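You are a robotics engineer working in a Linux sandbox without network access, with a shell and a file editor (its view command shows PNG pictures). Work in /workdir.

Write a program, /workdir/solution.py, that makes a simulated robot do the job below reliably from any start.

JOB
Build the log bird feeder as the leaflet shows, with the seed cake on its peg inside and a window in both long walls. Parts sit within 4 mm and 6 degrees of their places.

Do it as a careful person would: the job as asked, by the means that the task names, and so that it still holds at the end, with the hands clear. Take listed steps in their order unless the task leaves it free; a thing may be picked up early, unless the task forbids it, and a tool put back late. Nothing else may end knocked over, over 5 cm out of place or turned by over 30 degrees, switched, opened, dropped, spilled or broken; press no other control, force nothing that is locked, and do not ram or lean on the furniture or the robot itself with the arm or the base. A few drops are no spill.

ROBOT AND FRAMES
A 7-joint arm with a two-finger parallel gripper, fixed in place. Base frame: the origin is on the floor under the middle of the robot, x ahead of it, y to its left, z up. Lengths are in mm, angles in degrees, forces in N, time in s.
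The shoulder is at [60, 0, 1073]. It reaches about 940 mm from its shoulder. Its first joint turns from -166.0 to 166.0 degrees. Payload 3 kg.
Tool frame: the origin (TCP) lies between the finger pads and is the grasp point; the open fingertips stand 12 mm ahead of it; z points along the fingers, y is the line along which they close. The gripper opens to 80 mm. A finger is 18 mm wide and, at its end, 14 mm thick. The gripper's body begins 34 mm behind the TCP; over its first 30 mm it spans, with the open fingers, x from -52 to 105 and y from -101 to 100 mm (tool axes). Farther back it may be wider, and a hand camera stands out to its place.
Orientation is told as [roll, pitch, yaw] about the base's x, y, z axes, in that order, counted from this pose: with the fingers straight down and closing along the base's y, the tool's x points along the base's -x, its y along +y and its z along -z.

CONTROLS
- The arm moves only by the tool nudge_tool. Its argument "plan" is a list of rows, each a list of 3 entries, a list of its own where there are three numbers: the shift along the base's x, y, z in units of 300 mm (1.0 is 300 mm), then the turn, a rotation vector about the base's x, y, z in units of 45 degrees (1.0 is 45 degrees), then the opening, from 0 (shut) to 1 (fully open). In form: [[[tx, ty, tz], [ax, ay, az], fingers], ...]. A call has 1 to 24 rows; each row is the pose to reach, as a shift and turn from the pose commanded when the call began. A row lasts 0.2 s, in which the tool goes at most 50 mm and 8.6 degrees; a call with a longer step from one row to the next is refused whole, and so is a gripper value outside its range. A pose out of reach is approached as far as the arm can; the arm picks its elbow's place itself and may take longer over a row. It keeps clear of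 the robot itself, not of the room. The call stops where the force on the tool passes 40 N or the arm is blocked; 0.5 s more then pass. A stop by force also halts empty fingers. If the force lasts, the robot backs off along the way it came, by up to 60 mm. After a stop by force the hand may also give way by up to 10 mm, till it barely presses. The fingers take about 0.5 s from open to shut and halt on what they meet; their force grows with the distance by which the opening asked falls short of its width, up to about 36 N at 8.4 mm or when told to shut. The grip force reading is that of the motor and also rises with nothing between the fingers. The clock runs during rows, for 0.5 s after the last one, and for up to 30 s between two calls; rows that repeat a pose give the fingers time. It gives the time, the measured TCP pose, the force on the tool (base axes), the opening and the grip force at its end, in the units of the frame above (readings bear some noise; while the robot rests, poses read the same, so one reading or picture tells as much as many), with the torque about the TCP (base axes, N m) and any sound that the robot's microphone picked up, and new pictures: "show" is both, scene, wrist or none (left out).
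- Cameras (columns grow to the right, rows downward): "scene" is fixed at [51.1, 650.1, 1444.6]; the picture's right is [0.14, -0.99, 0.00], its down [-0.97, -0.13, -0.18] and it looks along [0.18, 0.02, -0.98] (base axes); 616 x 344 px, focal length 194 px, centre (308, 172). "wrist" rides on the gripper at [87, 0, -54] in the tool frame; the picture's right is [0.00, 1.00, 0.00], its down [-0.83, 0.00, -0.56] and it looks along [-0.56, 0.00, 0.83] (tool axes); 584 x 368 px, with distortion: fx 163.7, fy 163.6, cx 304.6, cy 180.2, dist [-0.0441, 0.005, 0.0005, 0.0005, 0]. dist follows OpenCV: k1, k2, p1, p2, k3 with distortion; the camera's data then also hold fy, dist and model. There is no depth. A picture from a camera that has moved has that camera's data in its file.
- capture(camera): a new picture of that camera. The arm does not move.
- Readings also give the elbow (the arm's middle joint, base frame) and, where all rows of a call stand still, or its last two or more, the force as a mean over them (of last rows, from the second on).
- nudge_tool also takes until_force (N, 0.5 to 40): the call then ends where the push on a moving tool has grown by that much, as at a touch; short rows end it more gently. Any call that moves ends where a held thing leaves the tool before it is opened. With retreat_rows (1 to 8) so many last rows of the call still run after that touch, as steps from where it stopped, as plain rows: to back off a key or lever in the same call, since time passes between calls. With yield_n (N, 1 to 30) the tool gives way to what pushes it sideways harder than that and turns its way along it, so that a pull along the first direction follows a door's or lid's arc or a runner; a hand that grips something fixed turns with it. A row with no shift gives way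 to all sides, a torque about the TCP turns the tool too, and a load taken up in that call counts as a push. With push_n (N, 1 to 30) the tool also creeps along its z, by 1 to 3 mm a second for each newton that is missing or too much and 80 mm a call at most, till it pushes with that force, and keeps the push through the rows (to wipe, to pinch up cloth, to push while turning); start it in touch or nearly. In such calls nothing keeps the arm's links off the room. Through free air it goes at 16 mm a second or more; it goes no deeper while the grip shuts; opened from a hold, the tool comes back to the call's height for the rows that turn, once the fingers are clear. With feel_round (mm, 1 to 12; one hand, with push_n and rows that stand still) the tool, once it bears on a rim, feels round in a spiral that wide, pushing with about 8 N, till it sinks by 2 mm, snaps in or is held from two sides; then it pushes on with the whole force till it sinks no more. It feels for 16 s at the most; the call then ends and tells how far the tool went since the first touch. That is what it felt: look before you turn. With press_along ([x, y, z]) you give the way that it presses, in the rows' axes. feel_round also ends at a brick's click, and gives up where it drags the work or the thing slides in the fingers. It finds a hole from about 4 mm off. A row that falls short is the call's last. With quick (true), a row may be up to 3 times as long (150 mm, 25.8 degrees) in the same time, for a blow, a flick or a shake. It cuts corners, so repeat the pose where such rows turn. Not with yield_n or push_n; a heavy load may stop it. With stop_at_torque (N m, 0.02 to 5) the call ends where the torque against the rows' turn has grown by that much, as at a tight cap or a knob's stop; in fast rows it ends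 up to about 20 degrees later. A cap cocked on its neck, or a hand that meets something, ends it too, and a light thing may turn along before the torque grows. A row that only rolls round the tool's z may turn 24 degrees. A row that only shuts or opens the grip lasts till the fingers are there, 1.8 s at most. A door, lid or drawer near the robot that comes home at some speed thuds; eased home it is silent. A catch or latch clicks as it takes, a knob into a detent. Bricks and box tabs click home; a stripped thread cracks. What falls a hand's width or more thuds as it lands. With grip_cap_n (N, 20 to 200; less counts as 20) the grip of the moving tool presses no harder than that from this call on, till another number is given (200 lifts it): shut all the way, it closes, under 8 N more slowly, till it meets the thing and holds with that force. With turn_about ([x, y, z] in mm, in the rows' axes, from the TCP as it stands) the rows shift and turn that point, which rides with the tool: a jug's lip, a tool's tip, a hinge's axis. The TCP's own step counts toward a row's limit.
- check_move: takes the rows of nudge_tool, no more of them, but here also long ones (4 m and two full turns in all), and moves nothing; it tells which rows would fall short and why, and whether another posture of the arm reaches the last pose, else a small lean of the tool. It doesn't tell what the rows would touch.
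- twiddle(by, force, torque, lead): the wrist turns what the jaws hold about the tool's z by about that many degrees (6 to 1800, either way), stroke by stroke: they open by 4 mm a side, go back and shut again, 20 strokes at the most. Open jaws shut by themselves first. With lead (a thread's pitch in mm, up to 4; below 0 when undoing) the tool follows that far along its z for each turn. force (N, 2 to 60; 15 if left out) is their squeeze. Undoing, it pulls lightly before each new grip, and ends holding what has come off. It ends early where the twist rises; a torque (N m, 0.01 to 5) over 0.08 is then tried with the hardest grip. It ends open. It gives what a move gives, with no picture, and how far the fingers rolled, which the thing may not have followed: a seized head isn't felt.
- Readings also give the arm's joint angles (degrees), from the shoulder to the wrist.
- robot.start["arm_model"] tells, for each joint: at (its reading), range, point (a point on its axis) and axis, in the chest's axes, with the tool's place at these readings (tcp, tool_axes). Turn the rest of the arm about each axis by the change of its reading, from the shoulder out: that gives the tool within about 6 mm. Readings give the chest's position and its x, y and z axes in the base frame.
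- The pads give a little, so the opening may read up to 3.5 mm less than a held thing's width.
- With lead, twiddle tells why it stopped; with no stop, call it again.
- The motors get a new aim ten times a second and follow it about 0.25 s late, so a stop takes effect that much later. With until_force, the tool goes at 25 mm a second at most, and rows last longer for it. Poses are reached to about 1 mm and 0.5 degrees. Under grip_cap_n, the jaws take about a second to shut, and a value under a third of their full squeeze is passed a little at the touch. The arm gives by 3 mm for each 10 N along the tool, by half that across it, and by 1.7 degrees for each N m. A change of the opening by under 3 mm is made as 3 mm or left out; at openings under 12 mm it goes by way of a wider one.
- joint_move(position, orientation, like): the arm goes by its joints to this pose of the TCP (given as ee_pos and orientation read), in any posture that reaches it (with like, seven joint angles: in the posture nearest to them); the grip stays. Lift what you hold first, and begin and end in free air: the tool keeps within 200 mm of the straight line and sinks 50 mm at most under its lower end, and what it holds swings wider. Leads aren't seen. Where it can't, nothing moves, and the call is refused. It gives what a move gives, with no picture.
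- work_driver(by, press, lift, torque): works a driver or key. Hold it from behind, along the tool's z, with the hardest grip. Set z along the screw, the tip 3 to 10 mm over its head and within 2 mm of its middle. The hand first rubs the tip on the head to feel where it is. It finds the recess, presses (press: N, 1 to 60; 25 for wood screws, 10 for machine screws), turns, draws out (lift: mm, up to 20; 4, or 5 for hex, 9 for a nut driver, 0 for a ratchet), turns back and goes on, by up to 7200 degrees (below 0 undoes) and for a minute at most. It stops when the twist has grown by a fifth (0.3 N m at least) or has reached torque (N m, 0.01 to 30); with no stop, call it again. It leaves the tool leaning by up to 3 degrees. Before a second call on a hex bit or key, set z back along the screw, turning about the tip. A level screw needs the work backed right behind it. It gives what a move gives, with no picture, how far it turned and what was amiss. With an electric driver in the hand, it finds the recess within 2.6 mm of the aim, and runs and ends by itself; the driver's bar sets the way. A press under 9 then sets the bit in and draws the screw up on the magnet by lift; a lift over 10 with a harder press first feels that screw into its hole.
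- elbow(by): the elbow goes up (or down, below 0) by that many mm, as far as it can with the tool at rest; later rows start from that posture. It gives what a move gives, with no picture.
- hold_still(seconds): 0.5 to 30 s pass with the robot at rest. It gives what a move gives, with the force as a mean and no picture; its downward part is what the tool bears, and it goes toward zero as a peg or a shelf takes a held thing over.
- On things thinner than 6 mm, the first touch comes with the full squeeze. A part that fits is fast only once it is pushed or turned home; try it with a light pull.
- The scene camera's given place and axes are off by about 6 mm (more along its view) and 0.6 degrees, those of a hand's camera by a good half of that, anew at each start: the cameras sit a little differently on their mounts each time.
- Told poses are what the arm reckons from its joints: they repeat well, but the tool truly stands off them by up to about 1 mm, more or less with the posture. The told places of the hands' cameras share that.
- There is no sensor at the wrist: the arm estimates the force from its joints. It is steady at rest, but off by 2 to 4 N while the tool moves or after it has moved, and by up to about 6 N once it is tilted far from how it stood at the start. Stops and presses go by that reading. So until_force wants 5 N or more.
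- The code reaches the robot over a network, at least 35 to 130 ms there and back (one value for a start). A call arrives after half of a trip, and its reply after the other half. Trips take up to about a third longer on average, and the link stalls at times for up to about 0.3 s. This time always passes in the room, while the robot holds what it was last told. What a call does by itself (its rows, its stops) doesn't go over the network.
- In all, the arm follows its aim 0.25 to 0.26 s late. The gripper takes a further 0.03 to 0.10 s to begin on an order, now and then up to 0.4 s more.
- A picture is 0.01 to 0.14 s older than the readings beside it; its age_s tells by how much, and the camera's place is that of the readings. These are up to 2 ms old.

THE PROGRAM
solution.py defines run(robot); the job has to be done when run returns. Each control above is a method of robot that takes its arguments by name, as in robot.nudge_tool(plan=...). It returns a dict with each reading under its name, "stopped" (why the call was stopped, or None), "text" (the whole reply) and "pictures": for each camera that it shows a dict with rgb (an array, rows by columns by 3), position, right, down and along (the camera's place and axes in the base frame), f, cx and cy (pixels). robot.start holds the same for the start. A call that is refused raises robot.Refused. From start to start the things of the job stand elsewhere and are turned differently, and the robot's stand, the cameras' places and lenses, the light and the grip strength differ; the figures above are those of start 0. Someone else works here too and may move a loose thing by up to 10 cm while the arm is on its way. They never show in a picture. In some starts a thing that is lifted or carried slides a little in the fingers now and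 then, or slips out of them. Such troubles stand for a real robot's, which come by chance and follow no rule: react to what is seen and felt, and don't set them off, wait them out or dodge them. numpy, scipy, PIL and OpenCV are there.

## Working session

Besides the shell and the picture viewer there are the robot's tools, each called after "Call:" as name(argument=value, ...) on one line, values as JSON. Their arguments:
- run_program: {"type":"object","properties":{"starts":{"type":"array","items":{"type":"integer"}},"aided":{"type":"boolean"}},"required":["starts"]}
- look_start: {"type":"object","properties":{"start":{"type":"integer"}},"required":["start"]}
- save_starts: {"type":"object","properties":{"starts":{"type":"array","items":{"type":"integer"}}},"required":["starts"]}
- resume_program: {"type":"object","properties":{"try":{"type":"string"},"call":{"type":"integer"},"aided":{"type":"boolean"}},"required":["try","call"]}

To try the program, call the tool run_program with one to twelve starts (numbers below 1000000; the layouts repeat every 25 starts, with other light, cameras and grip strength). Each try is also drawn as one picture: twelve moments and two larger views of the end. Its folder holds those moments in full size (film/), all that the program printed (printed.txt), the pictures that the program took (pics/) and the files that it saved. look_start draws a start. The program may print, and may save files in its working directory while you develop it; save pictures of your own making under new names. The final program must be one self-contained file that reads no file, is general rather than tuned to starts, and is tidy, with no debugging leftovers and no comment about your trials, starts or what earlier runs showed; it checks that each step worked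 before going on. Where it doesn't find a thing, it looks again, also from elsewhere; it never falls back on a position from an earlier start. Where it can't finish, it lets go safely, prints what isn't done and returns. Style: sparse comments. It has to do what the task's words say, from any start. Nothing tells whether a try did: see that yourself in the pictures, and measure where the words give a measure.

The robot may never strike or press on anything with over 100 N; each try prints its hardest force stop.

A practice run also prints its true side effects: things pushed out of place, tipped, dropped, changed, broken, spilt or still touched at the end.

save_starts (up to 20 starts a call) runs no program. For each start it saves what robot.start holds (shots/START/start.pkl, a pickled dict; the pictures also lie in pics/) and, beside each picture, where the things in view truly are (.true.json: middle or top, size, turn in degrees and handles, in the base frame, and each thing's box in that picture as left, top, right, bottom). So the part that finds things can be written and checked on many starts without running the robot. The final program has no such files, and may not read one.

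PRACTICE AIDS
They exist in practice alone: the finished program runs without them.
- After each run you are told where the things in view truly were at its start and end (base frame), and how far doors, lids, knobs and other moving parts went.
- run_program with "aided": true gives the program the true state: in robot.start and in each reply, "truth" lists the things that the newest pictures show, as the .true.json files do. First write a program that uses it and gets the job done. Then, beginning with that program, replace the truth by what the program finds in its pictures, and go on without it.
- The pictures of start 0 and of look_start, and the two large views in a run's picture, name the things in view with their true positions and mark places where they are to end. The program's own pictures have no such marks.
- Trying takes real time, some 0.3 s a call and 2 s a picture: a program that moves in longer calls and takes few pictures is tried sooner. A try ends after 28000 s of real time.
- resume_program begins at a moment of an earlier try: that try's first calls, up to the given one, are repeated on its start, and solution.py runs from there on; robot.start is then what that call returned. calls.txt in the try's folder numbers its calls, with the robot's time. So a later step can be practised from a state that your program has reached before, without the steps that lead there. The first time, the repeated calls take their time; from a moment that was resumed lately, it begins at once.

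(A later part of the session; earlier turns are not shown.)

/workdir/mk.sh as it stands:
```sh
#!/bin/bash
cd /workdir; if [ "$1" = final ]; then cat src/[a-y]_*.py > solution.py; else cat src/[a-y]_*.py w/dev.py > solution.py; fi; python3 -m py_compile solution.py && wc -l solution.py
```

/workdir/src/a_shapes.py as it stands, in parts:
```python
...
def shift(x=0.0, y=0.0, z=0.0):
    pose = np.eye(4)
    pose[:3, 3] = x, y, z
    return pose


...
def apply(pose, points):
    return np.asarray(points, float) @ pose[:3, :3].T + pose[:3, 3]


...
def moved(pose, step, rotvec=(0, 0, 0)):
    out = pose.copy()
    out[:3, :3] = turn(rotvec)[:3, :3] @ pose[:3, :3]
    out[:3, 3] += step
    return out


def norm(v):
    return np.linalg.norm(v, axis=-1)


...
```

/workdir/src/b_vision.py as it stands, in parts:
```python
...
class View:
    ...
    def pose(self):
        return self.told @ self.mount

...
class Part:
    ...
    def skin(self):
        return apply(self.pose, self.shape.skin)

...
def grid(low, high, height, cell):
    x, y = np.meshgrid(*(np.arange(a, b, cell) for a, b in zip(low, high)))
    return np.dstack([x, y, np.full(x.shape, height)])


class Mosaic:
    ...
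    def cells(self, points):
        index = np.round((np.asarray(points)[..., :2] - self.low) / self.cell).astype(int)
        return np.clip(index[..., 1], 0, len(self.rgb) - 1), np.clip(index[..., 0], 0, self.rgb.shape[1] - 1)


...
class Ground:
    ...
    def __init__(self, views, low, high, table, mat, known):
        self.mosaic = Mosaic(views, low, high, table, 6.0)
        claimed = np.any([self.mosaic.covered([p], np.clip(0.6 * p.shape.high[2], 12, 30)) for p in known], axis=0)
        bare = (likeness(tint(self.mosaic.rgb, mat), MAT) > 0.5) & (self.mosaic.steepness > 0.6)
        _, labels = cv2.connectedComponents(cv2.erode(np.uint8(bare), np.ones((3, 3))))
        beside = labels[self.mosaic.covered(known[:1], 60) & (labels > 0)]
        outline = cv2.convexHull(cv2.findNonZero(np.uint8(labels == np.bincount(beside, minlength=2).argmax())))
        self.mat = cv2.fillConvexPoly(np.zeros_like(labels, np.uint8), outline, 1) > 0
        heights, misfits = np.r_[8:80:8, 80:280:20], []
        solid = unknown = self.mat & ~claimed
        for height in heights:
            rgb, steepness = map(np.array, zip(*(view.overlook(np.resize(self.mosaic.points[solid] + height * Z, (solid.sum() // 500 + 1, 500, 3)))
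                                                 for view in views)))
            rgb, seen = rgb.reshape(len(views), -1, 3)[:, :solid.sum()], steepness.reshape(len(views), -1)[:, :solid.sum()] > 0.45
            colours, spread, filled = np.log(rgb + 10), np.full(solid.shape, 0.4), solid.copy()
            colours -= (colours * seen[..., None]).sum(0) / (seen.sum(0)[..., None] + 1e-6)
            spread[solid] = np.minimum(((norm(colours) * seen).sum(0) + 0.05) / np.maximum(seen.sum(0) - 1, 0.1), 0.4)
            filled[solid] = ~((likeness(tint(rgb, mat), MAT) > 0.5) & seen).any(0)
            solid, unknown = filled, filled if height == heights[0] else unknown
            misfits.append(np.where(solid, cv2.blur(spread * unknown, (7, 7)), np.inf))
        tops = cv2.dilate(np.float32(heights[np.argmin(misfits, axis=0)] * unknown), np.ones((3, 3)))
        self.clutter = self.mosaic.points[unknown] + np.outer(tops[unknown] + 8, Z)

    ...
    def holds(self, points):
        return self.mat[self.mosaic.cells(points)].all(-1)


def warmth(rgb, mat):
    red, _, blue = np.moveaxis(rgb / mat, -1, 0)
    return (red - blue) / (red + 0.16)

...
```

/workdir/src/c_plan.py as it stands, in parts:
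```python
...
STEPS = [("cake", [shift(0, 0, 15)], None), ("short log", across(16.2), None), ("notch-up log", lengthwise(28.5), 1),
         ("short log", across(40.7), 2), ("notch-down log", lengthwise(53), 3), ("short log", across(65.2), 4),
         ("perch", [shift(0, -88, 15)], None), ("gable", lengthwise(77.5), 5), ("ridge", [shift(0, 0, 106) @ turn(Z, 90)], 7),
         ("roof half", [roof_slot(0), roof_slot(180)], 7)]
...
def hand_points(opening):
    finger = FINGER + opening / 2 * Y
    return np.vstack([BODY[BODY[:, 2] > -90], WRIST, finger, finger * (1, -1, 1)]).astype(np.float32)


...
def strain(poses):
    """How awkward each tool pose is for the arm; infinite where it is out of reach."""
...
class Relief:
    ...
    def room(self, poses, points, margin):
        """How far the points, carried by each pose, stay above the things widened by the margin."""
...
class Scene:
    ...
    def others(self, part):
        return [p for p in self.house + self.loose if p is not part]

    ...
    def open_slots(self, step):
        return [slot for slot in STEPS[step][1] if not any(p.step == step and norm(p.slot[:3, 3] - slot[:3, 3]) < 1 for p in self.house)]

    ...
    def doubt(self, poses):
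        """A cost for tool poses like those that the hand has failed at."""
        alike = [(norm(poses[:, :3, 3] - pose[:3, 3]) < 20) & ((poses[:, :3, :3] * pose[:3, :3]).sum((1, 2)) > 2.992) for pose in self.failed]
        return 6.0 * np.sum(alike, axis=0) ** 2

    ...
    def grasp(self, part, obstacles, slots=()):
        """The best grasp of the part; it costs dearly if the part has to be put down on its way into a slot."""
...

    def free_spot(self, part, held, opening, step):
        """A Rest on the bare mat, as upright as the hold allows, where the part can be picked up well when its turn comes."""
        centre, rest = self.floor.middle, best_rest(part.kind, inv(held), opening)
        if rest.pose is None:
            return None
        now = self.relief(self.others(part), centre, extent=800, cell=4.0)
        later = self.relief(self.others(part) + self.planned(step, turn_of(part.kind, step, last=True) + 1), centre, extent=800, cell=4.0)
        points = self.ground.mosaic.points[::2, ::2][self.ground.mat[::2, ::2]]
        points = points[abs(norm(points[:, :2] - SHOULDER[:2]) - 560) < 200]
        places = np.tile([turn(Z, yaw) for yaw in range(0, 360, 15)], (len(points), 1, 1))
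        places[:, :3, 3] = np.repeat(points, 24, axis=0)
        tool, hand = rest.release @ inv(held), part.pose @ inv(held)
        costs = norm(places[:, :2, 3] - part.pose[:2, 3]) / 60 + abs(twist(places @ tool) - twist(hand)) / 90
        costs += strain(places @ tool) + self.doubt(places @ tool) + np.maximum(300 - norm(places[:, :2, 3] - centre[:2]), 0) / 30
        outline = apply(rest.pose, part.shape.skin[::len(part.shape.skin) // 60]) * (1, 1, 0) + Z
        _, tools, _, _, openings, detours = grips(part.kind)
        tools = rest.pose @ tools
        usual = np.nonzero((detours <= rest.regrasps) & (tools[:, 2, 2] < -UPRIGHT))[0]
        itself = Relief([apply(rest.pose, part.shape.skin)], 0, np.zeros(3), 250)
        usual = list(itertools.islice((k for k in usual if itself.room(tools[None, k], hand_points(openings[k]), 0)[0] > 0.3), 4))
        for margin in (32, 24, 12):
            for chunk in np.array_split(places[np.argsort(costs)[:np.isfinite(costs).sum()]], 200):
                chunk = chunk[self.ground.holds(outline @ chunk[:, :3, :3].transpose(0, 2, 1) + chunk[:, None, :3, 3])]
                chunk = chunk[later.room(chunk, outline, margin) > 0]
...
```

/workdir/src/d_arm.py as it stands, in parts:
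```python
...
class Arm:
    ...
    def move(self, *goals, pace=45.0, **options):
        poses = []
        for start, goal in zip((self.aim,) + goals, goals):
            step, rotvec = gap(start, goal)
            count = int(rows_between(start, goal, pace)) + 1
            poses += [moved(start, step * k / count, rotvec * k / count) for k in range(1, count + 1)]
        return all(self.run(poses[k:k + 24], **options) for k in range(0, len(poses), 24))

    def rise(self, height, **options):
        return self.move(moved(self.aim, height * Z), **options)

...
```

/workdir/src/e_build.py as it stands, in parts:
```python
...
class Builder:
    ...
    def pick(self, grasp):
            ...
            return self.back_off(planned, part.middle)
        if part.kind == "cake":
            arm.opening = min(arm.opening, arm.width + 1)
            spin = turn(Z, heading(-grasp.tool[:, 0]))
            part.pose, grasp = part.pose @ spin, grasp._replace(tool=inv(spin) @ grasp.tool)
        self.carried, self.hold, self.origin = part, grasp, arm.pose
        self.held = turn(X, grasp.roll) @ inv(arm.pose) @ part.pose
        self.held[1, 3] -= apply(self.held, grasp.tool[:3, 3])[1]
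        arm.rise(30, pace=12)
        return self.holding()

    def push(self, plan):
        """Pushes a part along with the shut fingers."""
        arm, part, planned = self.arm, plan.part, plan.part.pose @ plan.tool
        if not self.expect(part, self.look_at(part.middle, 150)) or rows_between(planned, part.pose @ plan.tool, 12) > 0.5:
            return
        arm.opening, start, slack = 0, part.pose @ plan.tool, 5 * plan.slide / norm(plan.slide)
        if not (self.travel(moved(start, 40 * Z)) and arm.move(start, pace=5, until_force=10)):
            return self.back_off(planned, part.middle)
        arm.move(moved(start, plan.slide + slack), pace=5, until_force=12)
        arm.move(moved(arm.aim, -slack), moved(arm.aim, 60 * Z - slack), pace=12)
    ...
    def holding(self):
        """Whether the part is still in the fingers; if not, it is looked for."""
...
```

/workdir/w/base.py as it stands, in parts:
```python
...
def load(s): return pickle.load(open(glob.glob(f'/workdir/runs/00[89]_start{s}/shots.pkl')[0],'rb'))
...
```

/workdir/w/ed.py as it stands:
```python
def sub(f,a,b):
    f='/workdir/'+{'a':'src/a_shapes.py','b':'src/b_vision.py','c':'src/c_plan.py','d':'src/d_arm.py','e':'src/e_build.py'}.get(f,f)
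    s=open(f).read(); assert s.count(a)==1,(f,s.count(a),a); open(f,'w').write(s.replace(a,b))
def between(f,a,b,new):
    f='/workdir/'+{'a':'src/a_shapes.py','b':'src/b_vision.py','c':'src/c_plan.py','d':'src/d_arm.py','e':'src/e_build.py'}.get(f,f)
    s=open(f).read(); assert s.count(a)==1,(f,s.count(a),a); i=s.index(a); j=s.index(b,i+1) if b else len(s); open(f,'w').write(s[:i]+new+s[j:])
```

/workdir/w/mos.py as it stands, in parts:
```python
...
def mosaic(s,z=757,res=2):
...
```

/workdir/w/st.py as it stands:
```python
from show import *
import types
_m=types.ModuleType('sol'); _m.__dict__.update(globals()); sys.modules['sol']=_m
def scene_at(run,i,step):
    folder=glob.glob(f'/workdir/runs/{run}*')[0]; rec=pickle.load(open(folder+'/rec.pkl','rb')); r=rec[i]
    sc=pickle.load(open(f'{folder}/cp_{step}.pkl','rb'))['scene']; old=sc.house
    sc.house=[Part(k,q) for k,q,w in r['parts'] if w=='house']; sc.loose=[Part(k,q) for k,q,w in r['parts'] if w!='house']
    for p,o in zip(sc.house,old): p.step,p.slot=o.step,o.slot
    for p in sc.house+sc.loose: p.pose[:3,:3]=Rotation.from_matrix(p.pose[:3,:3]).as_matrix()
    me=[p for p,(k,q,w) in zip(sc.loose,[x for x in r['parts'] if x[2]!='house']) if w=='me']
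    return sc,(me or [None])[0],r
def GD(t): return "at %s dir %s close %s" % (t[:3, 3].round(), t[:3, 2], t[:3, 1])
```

View /workdir/w/a.png

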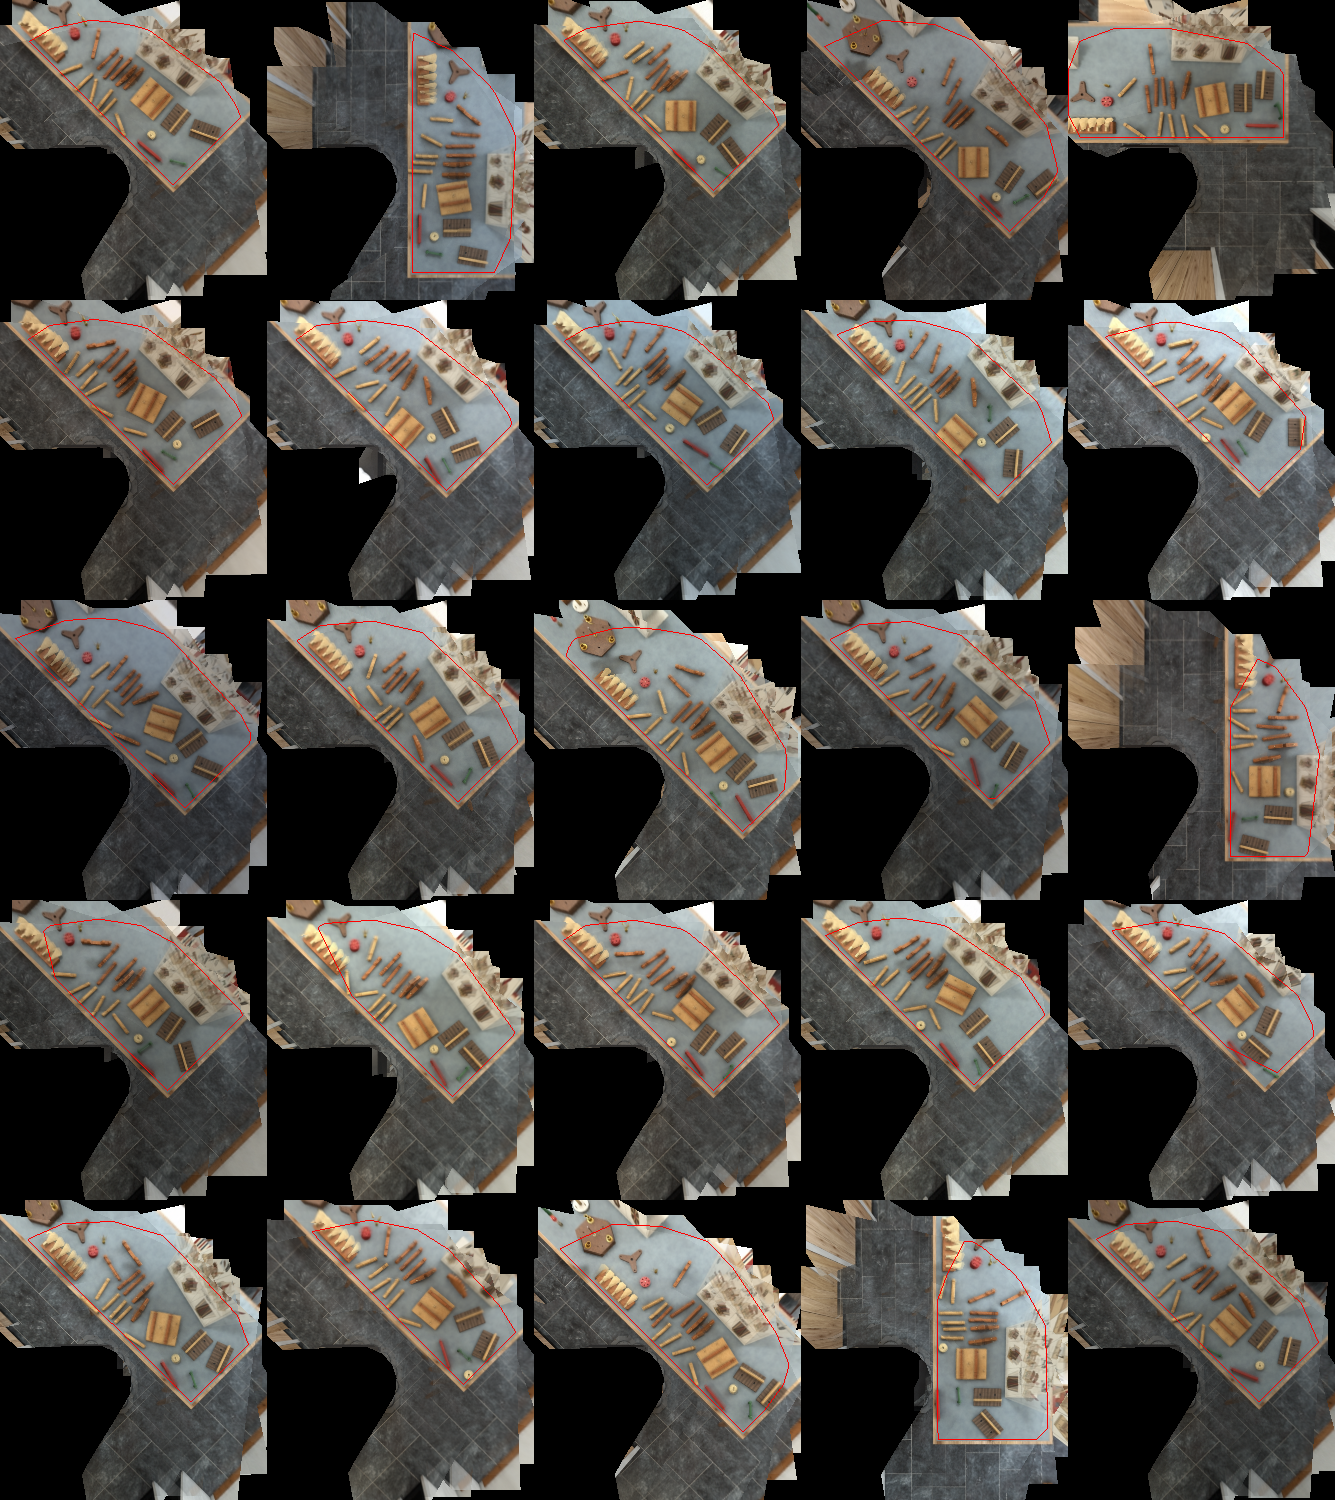

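```bash
cd /workdir/w; cat > e2.py <<'E'
from ed import *
sub('b', '''        self.mat = cv2.fillConvexPoly(np.zeros_like(labels, np.uint8), outline, 1) > 0
''', '''        self.mat = cv2.fillConvexPoly(np.zeros_like(labels, np.uint8), outline, 1) > 0
        self.insets = cv2.distanceTransform(np.uint8(self.mat), cv2.DIST_L2, 5) * self.mosaic.cell
''')
sub('b', '''        return self.mat[self.mosaic.cells(points)].all(-1)
''', '''        return self.mat[self.mosaic.cells(points)].all(-1)

    def exposure(self, points):
        """By how much the points are nearer to the mat's edge than is safe."""
        return np.maximum(110 - self.insets[self.mosaic.cells(points)], 0)
''')
sub('c', '''    def free_spot(self, part, held, opening, step):
''', '''    def way_in(self, part, tool, opening):
        """A low shift that takes a held part in from the table's edge, if possible to where there is bare mat around it."""
        steps, outline = grid((-150, -150), (151, 151), 0, 30).reshape(-1, 3), part.skin[::8]
        ways = np.array([[shift(*share * step) for step in steps] for share in np.linspace(0, 1, 8)])
        relief = self.relief(self.others(part), part.middle, extent=500, cell=4.0)
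        points = np.vstack([apply(tool, hand_points(opening)[::4]), outline])
        lifts = np.max([20 - relief.room(poses, points, 16) for poses in ways], axis=0).clip(0)
        costs = self.ground.exposure(part.middle + steps) + 1.5 * lifts + norm(steps) / 6 - relief.room(ways[-1], outline, 48) / 2
        best = np.argmin(costs + strain(ways[-1] @ tool))
        return steps[best] + lifts[best] * Z

    def free_spot(self, part, held, opening, step):
''')
sub('c', '''        costs += strain(places @ tool) + self.doubt(places @ tool) + np.maximum(300 - norm(places[:, :2, 3] - centre[:2]), 0) / 30
''', '''        costs += strain(places @ tool) + self.doubt(places @ tool) + np.maximum(300 - norm(places[:, :2, 3] - centre[:2]), 0) / 30
        costs += self.ground.exposure(places[:, :2, 3]) / 25
''')
sub('e', '''        arm.rise(30, pace=12)
        return self.holding()
''', '''        arm.rise(30, pace=12)
        return self.holding() and self.leave_edge()

    def leave_edge(self):
        """Takes the held part in from the table's edge before it is lifted higher; False if it was lost."""
        arm, scene = self.arm, self.scene
        if scene.ground.exposure(self.carried.middle) < 20:
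            return True
        step = scene.way_in(self.carried, arm.aim, arm.width)
        arm.move(moved(arm.aim, step * Z), moved(arm.aim, step), pace=30)
        return self.holding()
''')
E
python3 e2.py; cat >> st.py <<'E'
def with_insets(sc):
    g=sc.ground; g.insets=cv2.distanceTransform(np.uint8(g.mat), cv2.DIST_L2, 5)*6; return sc
E
cat > t36.py <<'E'
from st import *
seen={}
for f in sorted(glob.glob('/workdir/runs/04[3459]_*/cp_9.pkl')+glob.glob('/workdir/runs/050_*/cp_9.pkl')):
    seen[int(f.split('start')[1].split('/')[0])%25]=os.path.dirname(f)
T=[];S=[]
for k,f in sorted(seen.items()):
    out=[]
    for step in (0,1,5,6,8,9):
        sc=with_insets(pickle.load(open(f'{f}/cp_{step}.pkl','rb'))['scene'])
        ps=[p for p in sc.loose if p.kind==STEPS[step][0]]
        if not ps: continue
        p=max(ps,key=lambda p:sc.ground.exposure(p.middle)); e=sc.ground.exposure(p.middle)
        if e<20: continue
        g=sc.grasp(p,sc.others(p),sc.open_slots(step))
        if g.tool is None: continue
        p.pose=moved(p.pose,30*Z); t0=time.time(); s=sc.way_in(p,p.pose@g.tool,g.width); T.append(time.time()-t0)
        e2=sc.ground.exposure(p.middle+s); S.append((e,e2,norm(s[:2]),s[2]))
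        out.append('%s %d>%d d%d z%d'%(p.kind[:5],e,e2,norm(s[:2]),s[2]))
    print(k,' | '.join(out))
print(np.mean(T),np.max(T),np.mean(S,0))
E
OMP_NUM_THREADS=1 python3 t36.py
```

```text
0 short 76>0 d84 z0 | short 51>0 d67 z0 | perch 29>0 d60 z0 | ridge 68>0 d84 z0
1 short 62>2 d60 z8 | ridge 62>2 d60 z0
2 cake 29>0 d42 z0 | short 84>0 d94 z14 | perch 63>0 d84 z0 | ridge 104>0 d108 z0 | roof  21>0 d30 z0
3 cake 21>0 d60 z0 | short 42>0 d42 z4 | short 29>9 d30 z13 | ridge 76>0 d84 z0 | roof  63>0 d67 z0
4 cake 56>0 d84 z0 | short 80>0 d94 z5 | short 68>0 d90 z0 | perch 68>0 d90 z0 | ridge 38>8 d42 z0
5 short 96>12 d84 z0 | short 26>0 d42 z0 | ridge 93>0 d108 z0
6 short 110>0 d127 z14 | short 34>0 d60 z0 | ridge 84>0 d84 z0
7 cake 26>4 d30 z0 | short 54>0 d67 z4 | perch 63>0 d123 z9 | roof  29>0 d42 z0
8 short 29>0 d60 z14 | ridge 96>0 d108 z0 | roof  29>0 d42 z0
9 cake 110>4 d108 z14 | short 51>9 d60 z14 | ridge 59>0 d67 z0
10 short 104>0 d108 z14 | short 46>4 d60 z0 | perch 51>0 d67 z0 | ridge 96>0 d108 z0 | roof  34>0 d42 z0
11 short 101>0 d108 z14 | short 101>0 d150 z0 | perch 29>0 d42 z0 | ridge 63>0 d67 z0
12 short 59>0 d67 z0 | short 51>0 d161 z0 | perch 80>0 d94 z0
13 short 96>0 d108 z0 | short 51>0 d67 z0 | perch 68>0 d150 z0 | ridge 54>0 d67 z0
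14 short 80>4 d90 z0 | short 80>4 d90 z0 | ridge 98>0 d123 z0 | roof  44>0 d67 z0
15 short 54>0 d94 z0 | short 54>0 d94 z0 | perch 21>0 d42 z0 | ridge 101>0 d108 z0 | roof  38>0 d60 z0
16 short 93>0 d94 z16 | short 93>0 d120 z16 | perch 51>9 d42 z0 | ridge 68>4 d67 z0 | roof  21>0 d30 z0
17 cake 80>0 d94 z0 | short 38>0 d42 z0 | short 38>0 d84 z0 | perch 88>0 d127 z9 | ridge 76>0 d84 z9
18 cake 84>0 d84 z14 | short 42>0 d42 z3 | short 46>0 d67 z0 | perch 46>0 d67 z0 | ridge 88>4 d84 z0 | roof  26>4 d30 z0
19 short 110>0 d127 z14 | perch 110>0 d152 z9 | ridge 110>0 d150 z9 | roof  45>18 d30 z0
20 short 110>0 d127 z14 | short 110>0 d127 z14 | ridge 84>0 d94 z0 | roof  38>0 d60 z0
21 cake 80>46 d42 z0 | short 71>9 d67 z16 | ridge 59>0 d67 z0 | roof  38>0 d42 z0
22 short 71>9 d67 z10 | perch 38>0 d42 z0 | ridge 80>0 d120 z0 | roof  83>0 d84 z9
23 cake 74>0 d94 z14 | short 104>0 d108 z14 | ridge 98>0 d120 z0
24 short 68>0 d84 z0 | perch 88>4 d120 z13 | ridge 51>0 d67 z0 | roof  26>4 d30 z0
0.03485315152914217 0.05049395561218262 [65.22  1.9  80.33  3.51]
```

```bash
cd /workdir; sed -n '/=== STEP 7/,/=== STEP 8/p' runs/050_start505/log.txt | cut -c1-130 | grep -v straighten | head -120
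```

```text
 325  498  850 === STEP 7 gable
 325  498  851 pick gable [260. 573. 765.] c3.7 at [-18.   0.  50.] dir [ 0.  0. -1.] close [0. 1. 0.] open 40
 327  502  854   there True gable 0.62 [-0.11  0.19 -0.   -0.   -0.   -0.1 ]
 330  506  857   grip 17.1 35.8
 331  508  858   SET ASIDE
 332  508  859   held 0.55 [ 0.13 -0.12  0.26 -0.51 -0.14 -0.01] w 17.1
 334  510  864   held 0.56 [-0.18 -0.2  -1.44 -0.14  1.08 -0.1 ] w 17.1
 339  517  871   there True gable 0.55 [-0.25  0.    0.    0.   -0.    0.14]
 339  517  871 pick gable [136. 656. 765.] c0.0 at [ 0.  0. 26.] dir [ 0.  0. -1.] close [0. 1. 0.] open 40
 341  518  874   there True gable 0.50 [-0.04  0.24 -0.    0.   -0.    0.08]
 344  523  878   grip 17.7 35.9
 347  528  885   held 0.54 [-0.19  0.9  -1.79  0.75  1.38 -0.08] w 17.7
 349  529  888   held 0.58 [ 0.09 -0.06  0.05 -0.14 -0.05  0.1 ] w 17.7
 349  529  889   house True [0.55] [ 0.04  0.12 -0.09 -0.    0.   -0.05]
 349  529  889   slot [ 1.09 -0.7   0.03 -0.   -0.    0.15]
 351  531  891   insert from [ 0.75  0.11  8.8   0.    0.03 -0.29]
 352  533  894      down [ 1.53  0.21  1.9  -0.   -0.77 -0.19] [0.7, -2.4, 0.3]
 353  535  899      ring [ 1.58 -0.82  2.1   0.   -0.47  0.21] [0.0, -3.0, 3.4]
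 354  538  905      ring [ 1.62 -1.27  2.   -0.2  -0.17  0.2 ] [0.3, -4.1, 4.5]
 355  541  912      ring [ 1.54 -1.5   1.9  -0.3  -0.27 -0.1 ] [-0.4, -3.6, 3.7]
 356  545  920      ring [ 1.66 -1.01  1.89 -0.4  -0.17  0.4 ] [-0.3, -5.4, 5.8]
 356  545  920   INSERT FAILED 1.9
 359  547  924   held 0.60 [ 0.24 -0.19  0.35 -0.27 -0.66 -0.09] w 17.7
 359  547  924   house True [0.42] [ 0.27 -0.45  0.61  0.    0.    0.18]
 359  547  924   slot [ 1.33 -0.7   0.03 -0.   -0.    0.2 ]
 361  549  926   insert from [ 0.67 -0.64  8.78 -0.17 -0.12 -0.21]
 362  551  929      down [ 1.57 -0.77  2.18 -0.37 -0.32 -0.11] [1.7, 0.1, 3.3]
 363  553  934      ring [ 1.35 -0.77  1.88 -0.37 -0.32  0.19] [0.2, -1.1, 6.6]
 364  556  942      ring [ 1.4  -0.95  1.37 -0.47 -0.52  0.19] [0.1, -1.4, 6.2]
 365  557  944      down [ 1.53 -0.68  0.97 -0.47 -0.62  0.29] [-1.0, -3.4, 10.2]
 366  559  949      ring [ 1.26 -0.78  1.37 -0.47 -0.42  0.29] [0.3, 0.7, 6.4]
 367  562  955      ring [ 1.44 -0.94  1.28 -0.07 -0.42  0.1 ] [0.6, -1.5, 7.9]
 368  565  962      ring [ 1.62 -1.12  1.08 -0.17 -0.42 -0.11] [0.7, -3.4, 7.1]
 368  565  962   INSERT FAILED 1.1
 372  569  972   house True [0.44] [-0.17  0.05 -0.39  0.   -0.    0.04]
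 372  569  972   slot [ 1.29 -0.72  0.03 -0.   -0.    0.23]
 372  569  972     seat gable 0.58 [  0.41  -3.17   2.55 -19.44  -0.42   0.07] 14.0
 374  572  975   house True [0.41] [ 0.22  0.12 -0.02  0.    0.    0.01]
 374  572  975   slot [ 1.26 -0.76  0.03 -0.   -0.    0.26]
 374  572  975     CHECK again gable 0.67 [  0.01  -3.24   2.68 -19.39  -0.37   0.01] 13.9
 374  572  975   NOT SEATED 0.67 [  1.28  -4.01   2.7  -19.39  -0.41   0.26]
 374  572  976 pick gable [321. 508. 844.] c4.7 at [-18.   0.  41.] dir [ 0.    0.14 -0.99] close [-0.    0.99  0.14] open 45
 376  574  979   there True gable 0.62 [-0.04 -0.45 -0.04 -0.22  0.26  0.07]
 379  579  984   grip 17.7 36.1
 382  582  989   held 0.65 [-0.63  0.11 -0.41 -0.3   0.46 -0.29] w 17.7
 384  583  992   held 0.58 [ 0.06  0.02 -0.2   0.06  0.12  0.  ] w 17.7
 384  583  993   house True [0.3, 0.37] [-0.14  2.1  -0.36 -0.   -0.   -0.25]
 384  583  993   slot [ 1.14 -0.72  0.03 -0.   -0.    0.26]
 386  586  997   insert from [ 0.19 -0.58  7.84 -0.05  0.09 -0.07]
 387  588  999      down [ 0.16 -0.66  5.51 -0.05  0.19 -0.07] [-0.2, -2.0, 3.0]
 388  590 1004      ring [ 0.98 -0.72  4.97 -0.15  0.29 -0.07] [-0.4, -1.9, 6.3]
 389  593 1010      ring [ 1.47 -0.58  4.97 -0.15  0.29 -0.07] [-0.4, -3.2, 6.7]
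 390  596 1018      ring [ 1.57 -1.33  4.97 -0.05  0.29  0.03] [0.3, -4.8, 6.8]
 391  600 1028      ring [ 2.2  -1.21  3.53 -0.35  0.09 -0.08] [0.1, -3.9, 1.4]
 392  601 1031      down [ 1.92 -0.93  1.43 -0.35 -0.21 -0.18] [0.4, -2.7, 0.6]
 393  603 1037      ring [ 0.3  -0.85  0.6  -0.15  0.18  0.43] [0.4, -1.8, -0.9]
 394  604 1038      down [ 0.92 -0.97 -0.5  -0.15  0.18  0.43] [0.7, -0.8, 0.2]
 394  604 1038   inserted -0.5
 398  608 1045   house True [0.46] [-0.29 -1.69 -0.15 -0.   -0.    0.03]
 398  608 1045   slot [ 1.02 -0.55  0.03 -0.   -0.    0.26]
 398  608 1045     seat gable 0.52 [-0.14  1.04 -0.44  0.05 -0.33 -0.4 ] 1.9
 398  608 1045   seated 0.52 [ 0.88  0.49  0.03 -0.   -0.   -0.14]
 398  608 1045 pick gable [253. 632. 765.] c1.7 at [-36.   0.  30.] dir [ 0.17  0.   -0.98] close [0. 1. 0.] open 40
 400  611 1048   there True gable 0.63 [ 0.03  0.1  -0.   -0.    0.   -0.16]
 403  616 1052   grip 17.7 36.1
 406  621 1060   held 0.62 [ 0.15  0.79 -1.48  0.28  1.16  0.31] w 17.7
 408  622 1063   held 0.53 [-1.24  0.32 -0.    0.5   1.36 -0.  ] w 17.7
 408  622 1063   house True [0.41] [ 0.44  0.54  0.17 -0.   -0.    0.13]
 408  622 1063   slot [ 0.75 -0.48  0.03 -0.   -0.    0.22]
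 410  624 1066   insert from [-0.47 -0.65  9.86 -0.1   0.02 -0.14]
 411  626 1069      down [-0.23 -1.19  6.57 -0.3   0.32 -0.28] [0.3, -0.4, 2.3]
 412  628 1074      ring [ 0.38 -0.89  6.15 -0.39  0.52 -0.3 ] [1.1, -2.2, 5.9]
 413  631 1080      ring [ 0.85 -1.13  6.53 -0.3   0.22 -0.48] [0.1, -1.8, 3.7]
 414  634 1087      ring [ 0.94 -0.86  4.33 -0.    0.22 -0.02] [0.5, -1.8, 1.8]
 415  635 1091      down [ 1.28 -0.71  2.72 -0.   -0.08  0.08] [-0.5, -2.1, 1.7]
 416  637 1096      ring [ 0.82 -1.19  2.21 -0.1  -0.38  0.26] [0.1, -0.5, 4.4]
 417  640 1104      ring [ 1.09 -0.61  1.66 -0.3   0.02  0.42] [-0.4, -2.5, 3.6]
 418  641 1106      down [ 1.16 -0.68  1.03 -0.3   0.22  0.52] [-0.4, -2.5, 8.3]
 419  643 1111      ring [ 0.86 -0.5   1.2   0.09  0.12  0.4 ] [-1.7, -3.0, 6.7]
 420  646 1118      ring [ 1.23 -1.    1.26 -0.3   0.02  0.22] [0.1, -1.0, 5.6]
 421  649 1125      ring [ 0.98 -0.42  0.73 -0.01  0.22  0.48] [-0.9, -3.1, 4.7]
 421  649 1125   INSERT FAILED 0.7
 424  651 1129   held 0.57 [ 0.58  0.06 -0.17 -0.03 -0.4   0.11] w 17.7
 424  651 1129   house True [0.46] [ 0.83 -1.39 -0.17  0.    0.   -0.21]
 424  651 1129   slot [ 0.78 -0.54  0.03 -0.   -0.    0.23]
 426  653 1131   insert from [ 0.19 -0.49  8.68 -0.43 -0.08 -0.19]
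 427  655 1135      down [ 0.33 -0.98  6.08 -0.43 -0.08 -0.19] [-0.3, -0.3, 3.5]
 428  657 1141      ring [ 0.78 -1.13  4.28 -0.43 -0.08 -0.09] [1.0, -0.9, 1.1]
 429  658 1144      down [ 1.12 -1.26  3.07 -0.33 -0.38 -0.17] [1.3, -1.3, 2.5]
 430  661 1150      ring [ 1.   -0.91  2.7  -0.04 -0.58  0.49] [1.6, -1.4, 5.0]
 431  664 1156      ring [ 1.3  -1.01  2.67 -0.23 -0.38  0.35] [0.2, -2.3, 5.1]
 432  667 1163      ring [ 1.26 -1.37  2.27 -0.04 -0.38  0.19] [-1.3, -3.9, 5.3]
 433  670 1170      ring [ 1.03 -1.3   0.85 -0.23  0.12  0.25] [-1.0, -3.5, 1.7]
 434  672 1173      down [ 1.1  -1.37  0.23 -0.23  0.32  0.35] [-1.9, -4.9, 7.6]
 435  674 1178      ring [ 0.43 -0.65  0.29 -0.04  0.22  0.49] [0.8, -0.7, 3.9]
 436  676 1185      ring [ 0.92 -0.64  0.29 -0.23  0.22  0.45] [-1.5, -0.9, 4.4]
 437  680 1192      ring [ 1.06 -0.96  0.09 -0.14  0.22  0.27] [-2.0, -2.2, 6.3]
 437  680 1192   inserted 0.1
 441  684 1199   house True [0.47] [-0.05 -0.45 -0.26  0.   -0.    0.11]
 441  684 1199   slot [ 0.66 -0.59  0.03 -0.   -0.    0.25]
 441  684 1199     seat gable 0.48 [-1.    0.1   0.17  0.15  0.21 -0.65] 1.6
 441  684 1199   seated 0.48 [-0.33 -0.49  0.03 -0.   -0.   -0.4 ]
 441  684 1199 === STEP 8 ridge
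```

```bash
cd /workdir; sed -n '/=== STEP 9/,/=== STEP 10/p' runs/050_start501/log.txt | cut -c1-140 | grep -v straighten | sed -n 8,62p; echo; grep -n -B8 -A3 "house False" runs/050_start507/log.txt | cut -c1-150
```

```text
 357  573  970   slot [-0.6   0.8   0.34 -0.    0.11 -0.25]
 359  578  974   insert from [-0.77 -9.38 22.56  0.25 -0.15 -0.1 ]
 360  581  978      down [-0.9   0.47  0.23  0.25 -0.06 -0.06] [0.4, -0.4, 1.5]
 360  581  978   inserted 0.3
 364  586  984   house True [0.62] [-0.42  0.06 -0.32  0.    0.   -0.18]
 364  586  984   slot [-0.58  0.79  0.33 -0.    0.11 -0.26]
 364  586  985     seat roof half 0.50 [ 0.32  0.28  0.87  0.74 -0.01 -0.02] 1.6
 364  586  985   seated 0.50 [-0.26  1.35  0.58 -0.    0.12 -0.27]
 364  586  985 pick roof half [ 729. -443.  750.] c5.8 at [18. 17. 23.] dir [-0.17 -0.   -0.98] close [ 0. -1. -0.] open 33
 366  592  991   there True roof half 0.68 [-0.4  -1.09  0.    0.    0.   -0.02]
 369  596  994   grip 11.6 43.5
 371  600  998 STOP stopped in row 12: the held thing left the tool; the commanded pose is now the measured one [663.6, -322.5, 942.7] [0.2,
 371  600  998   TRAVEL FAILED [504.47 -16.1  919.14 -68.51  -8.76  24.3 ] [684.47 -27.99 942.89  -5.21  -0.2   -0.1 ] [-11.0, 32.7, -20.4, 
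 372  601  999   SEARCH [('roof half', 1)] [ 686.5  -315.38  927.42]
 374  602 1002    spotted 1 (260, 0.55, (0,)) [('roof half', array([ 695., -338.,  750.]), 0.76, array([-0.,  0.,  1.]), False)]
 374  602 1002   SEARCHED [('roof half', array([ 695., -338.,  750.]), 0.76, array([-0.,  0.,  1.]), False)] missing []
 374  602 1002 pick roof half [ 695. -338.  750.] c3.0 at [-9. 17. 21.] dir [ 0.  0. -1.] close [ 0. -1.  0.] open 33
 376  604 1004   there True roof half 0.66 [ 0.89 -0.82  0.    0.    0.   -0.03]
 379  609 1008   grip 11.2 43.5
 382  614 1016   held 0.61 [ 0.17 -0.48  0.98  1.09  0.08 -0.15] w 11.2
 384  615 1018   held 0.63 [ 0.12  0.14 -0.2   0.04 -0.15 -0.  ] w 11.2
 384  615 1020   house True [0.2, 0.2] [-0.54 -0.31  0.68  0.    0.    0.07]
 384  615 1020   slot [ 0.7  -0.77 -0.36  0.    0.11 -0.25]
 386  619 1025   insert from [-0.08 -9.28 22.71  0.13 -0.07  0.18]
 387  623 1030      down [ 0.33  0.4  -0.46  0.13 -0.07  0.18] [0.3, -1.4, 1.1]
 387  623 1030   inserted -0.5
 391  628 1037   house True [0.56] [ 2.93 -1.31 -0.68  0.    0.    0.56]
 391  628 1037   slot [ 0.68 -0.76 -0.36  0.    0.11 -0.26]
 391  628 1037     seat roof half 0.70 [ 1.19  1.77  2.16  0.65  0.21 -0.2 ] 3.9
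 393  632 1041   house True [0.5] [ 1.03  0.28 -0.8  -0.    0.    0.28]
 393  632 1041   slot [ 0.68 -0.74 -0.35  0.    0.11 -0.25]
 393  632 1042     CHECK again roof half 0.70 [ 1.05  2.45  3.29  0.51  0.08 -0.31] 5.0
 393  632 1042   NOT SEATED 0.70 [ 1.74  1.7   2.94  0.51  0.19 -0.56]
 393  632 1042 pick roof half [557. -85. 856.] c5.1 at [ 0. 17. 26.] dir [ 0.17  0.   -0.98] close [0. 1. 0.] open 33
 396  640 1047   there True roof half 0.54 [-0.61  0.7  -0.23 -1.02  0.56 -0.29]
 399  644 1052   grip 11.2 42.9
 402  647 1057   held 0.56 [ 0.39  0.25 -0.43  0.46 -0.24 -0.02] w 11.2
 404  648 1059   held 0.52 [-0.04  0.06 -0.12  0.15  0.07 -0.06] w 11.2
 404  648 1061   house False [0.1, 0.12] [ 0.  0.  0. -0. -0.  0.]
 404  648 1061   SET ASIDE
 405  648 1064   held 0.53 [-0.08 -0.45  0.09 -0.47  0.02  0.02] w 11.2
 407  653 1069   held 0.45 [ 0.4   0.68 -0.07  0.51 -0.09  0.01] w 11.2
 412  660 1076   there True roof half 0.51 [ 0.93 -1.01  0.   -0.   -0.   -0.11]
 416  667 1092   HOUSE MOVED [-2.66  0.69  1.29  0.    0.   -0.65]
 416  667 1092   CHECK
 418  679 1101   house True [0.29, 0.31] [ 0.01  0.76  0.35 -0.    0.   -0.12]
 418  679 1101   slot [-0. -0.  0. -0.  0.  0.]
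 418  679 1101     seat perch 0.47 [ 1.37 -0.7   0.49 -0.79 -0.56  0.35] 1.8
 418  679 1101   seated 0.47 [ 1.37 -0.7   0.   -0.    0.    0.35]
 420  683 1104   house True [0.64] [ 0.66  0.27 -0.96  0.    0.    0.34]
 420  683 1104   slot [-0.63  0.74  0.31 -0.    0.11 -0.24]
 420  683 1104     seat roof half 0.68 [-0.06  0.5   0.37 -0.39 -0.36 -0.21] 1.3
 420  683 1104   seated 0.68 [-0.69  1.29  0.56 -0.    0.13 -0.28]
 420  683 1104 pick roof half [448. 153. 750.] c2.4 at [-9. 17. 21.] dir [ 0.  0. -1.] close [0. 1. 0.] open 33
 422  688 1109   there True roof half 0.60 [-0.45  0.21  0.   -0.    0.    0.19]

235- 328  525  879     seat ridge 0.84 [-0.26  0.07  0.79 -0.    0.02 -0.55] 1.3
236- 328  525  879   seated 0.84 [-0.28 -0.52  0.02  0.    0.   -0.08]
237- 328  525  879 === STEP 9 roof half
238- 328  525  880 pick roof half [556. 374. 750.] c3.2 at [27. 17. 23.] dir [-0.17  0.   -0.98] close [0. 1. 0.] open 33
239- 330  529  883   there True roof half 0.78 [-0.15  0.19  0.   -0.    0.   -0.03]
240- 333  534  887   grip 11.4 28.2
241- 336  539  894   held 0.66 [ 0.11 -0.02  0.33  0.06 -0.13  0.46] w 11.4
242- 338  540  896   held 0.72 [-0.27 -0.21 -0.12  0.04  0.07 -0.3 ] w 11.4
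243: 338  540  897   house False [0.0] [-0.  0.  0.  0. -0.  0.]
244- 338  540  897   SET ASIDE
245- 339  540  898   held 0.73 [-0.04  0.   -0.01  0.01  0.01  0.01] w 11.4
246- 341  544  903   held 0.77 [-0.15 -0.04 -0.01  0.04  0.03 -0.04] w 11.4
```

```bash
cd /workdir; ./mk.sh
```

```text
1991 solution.py
```

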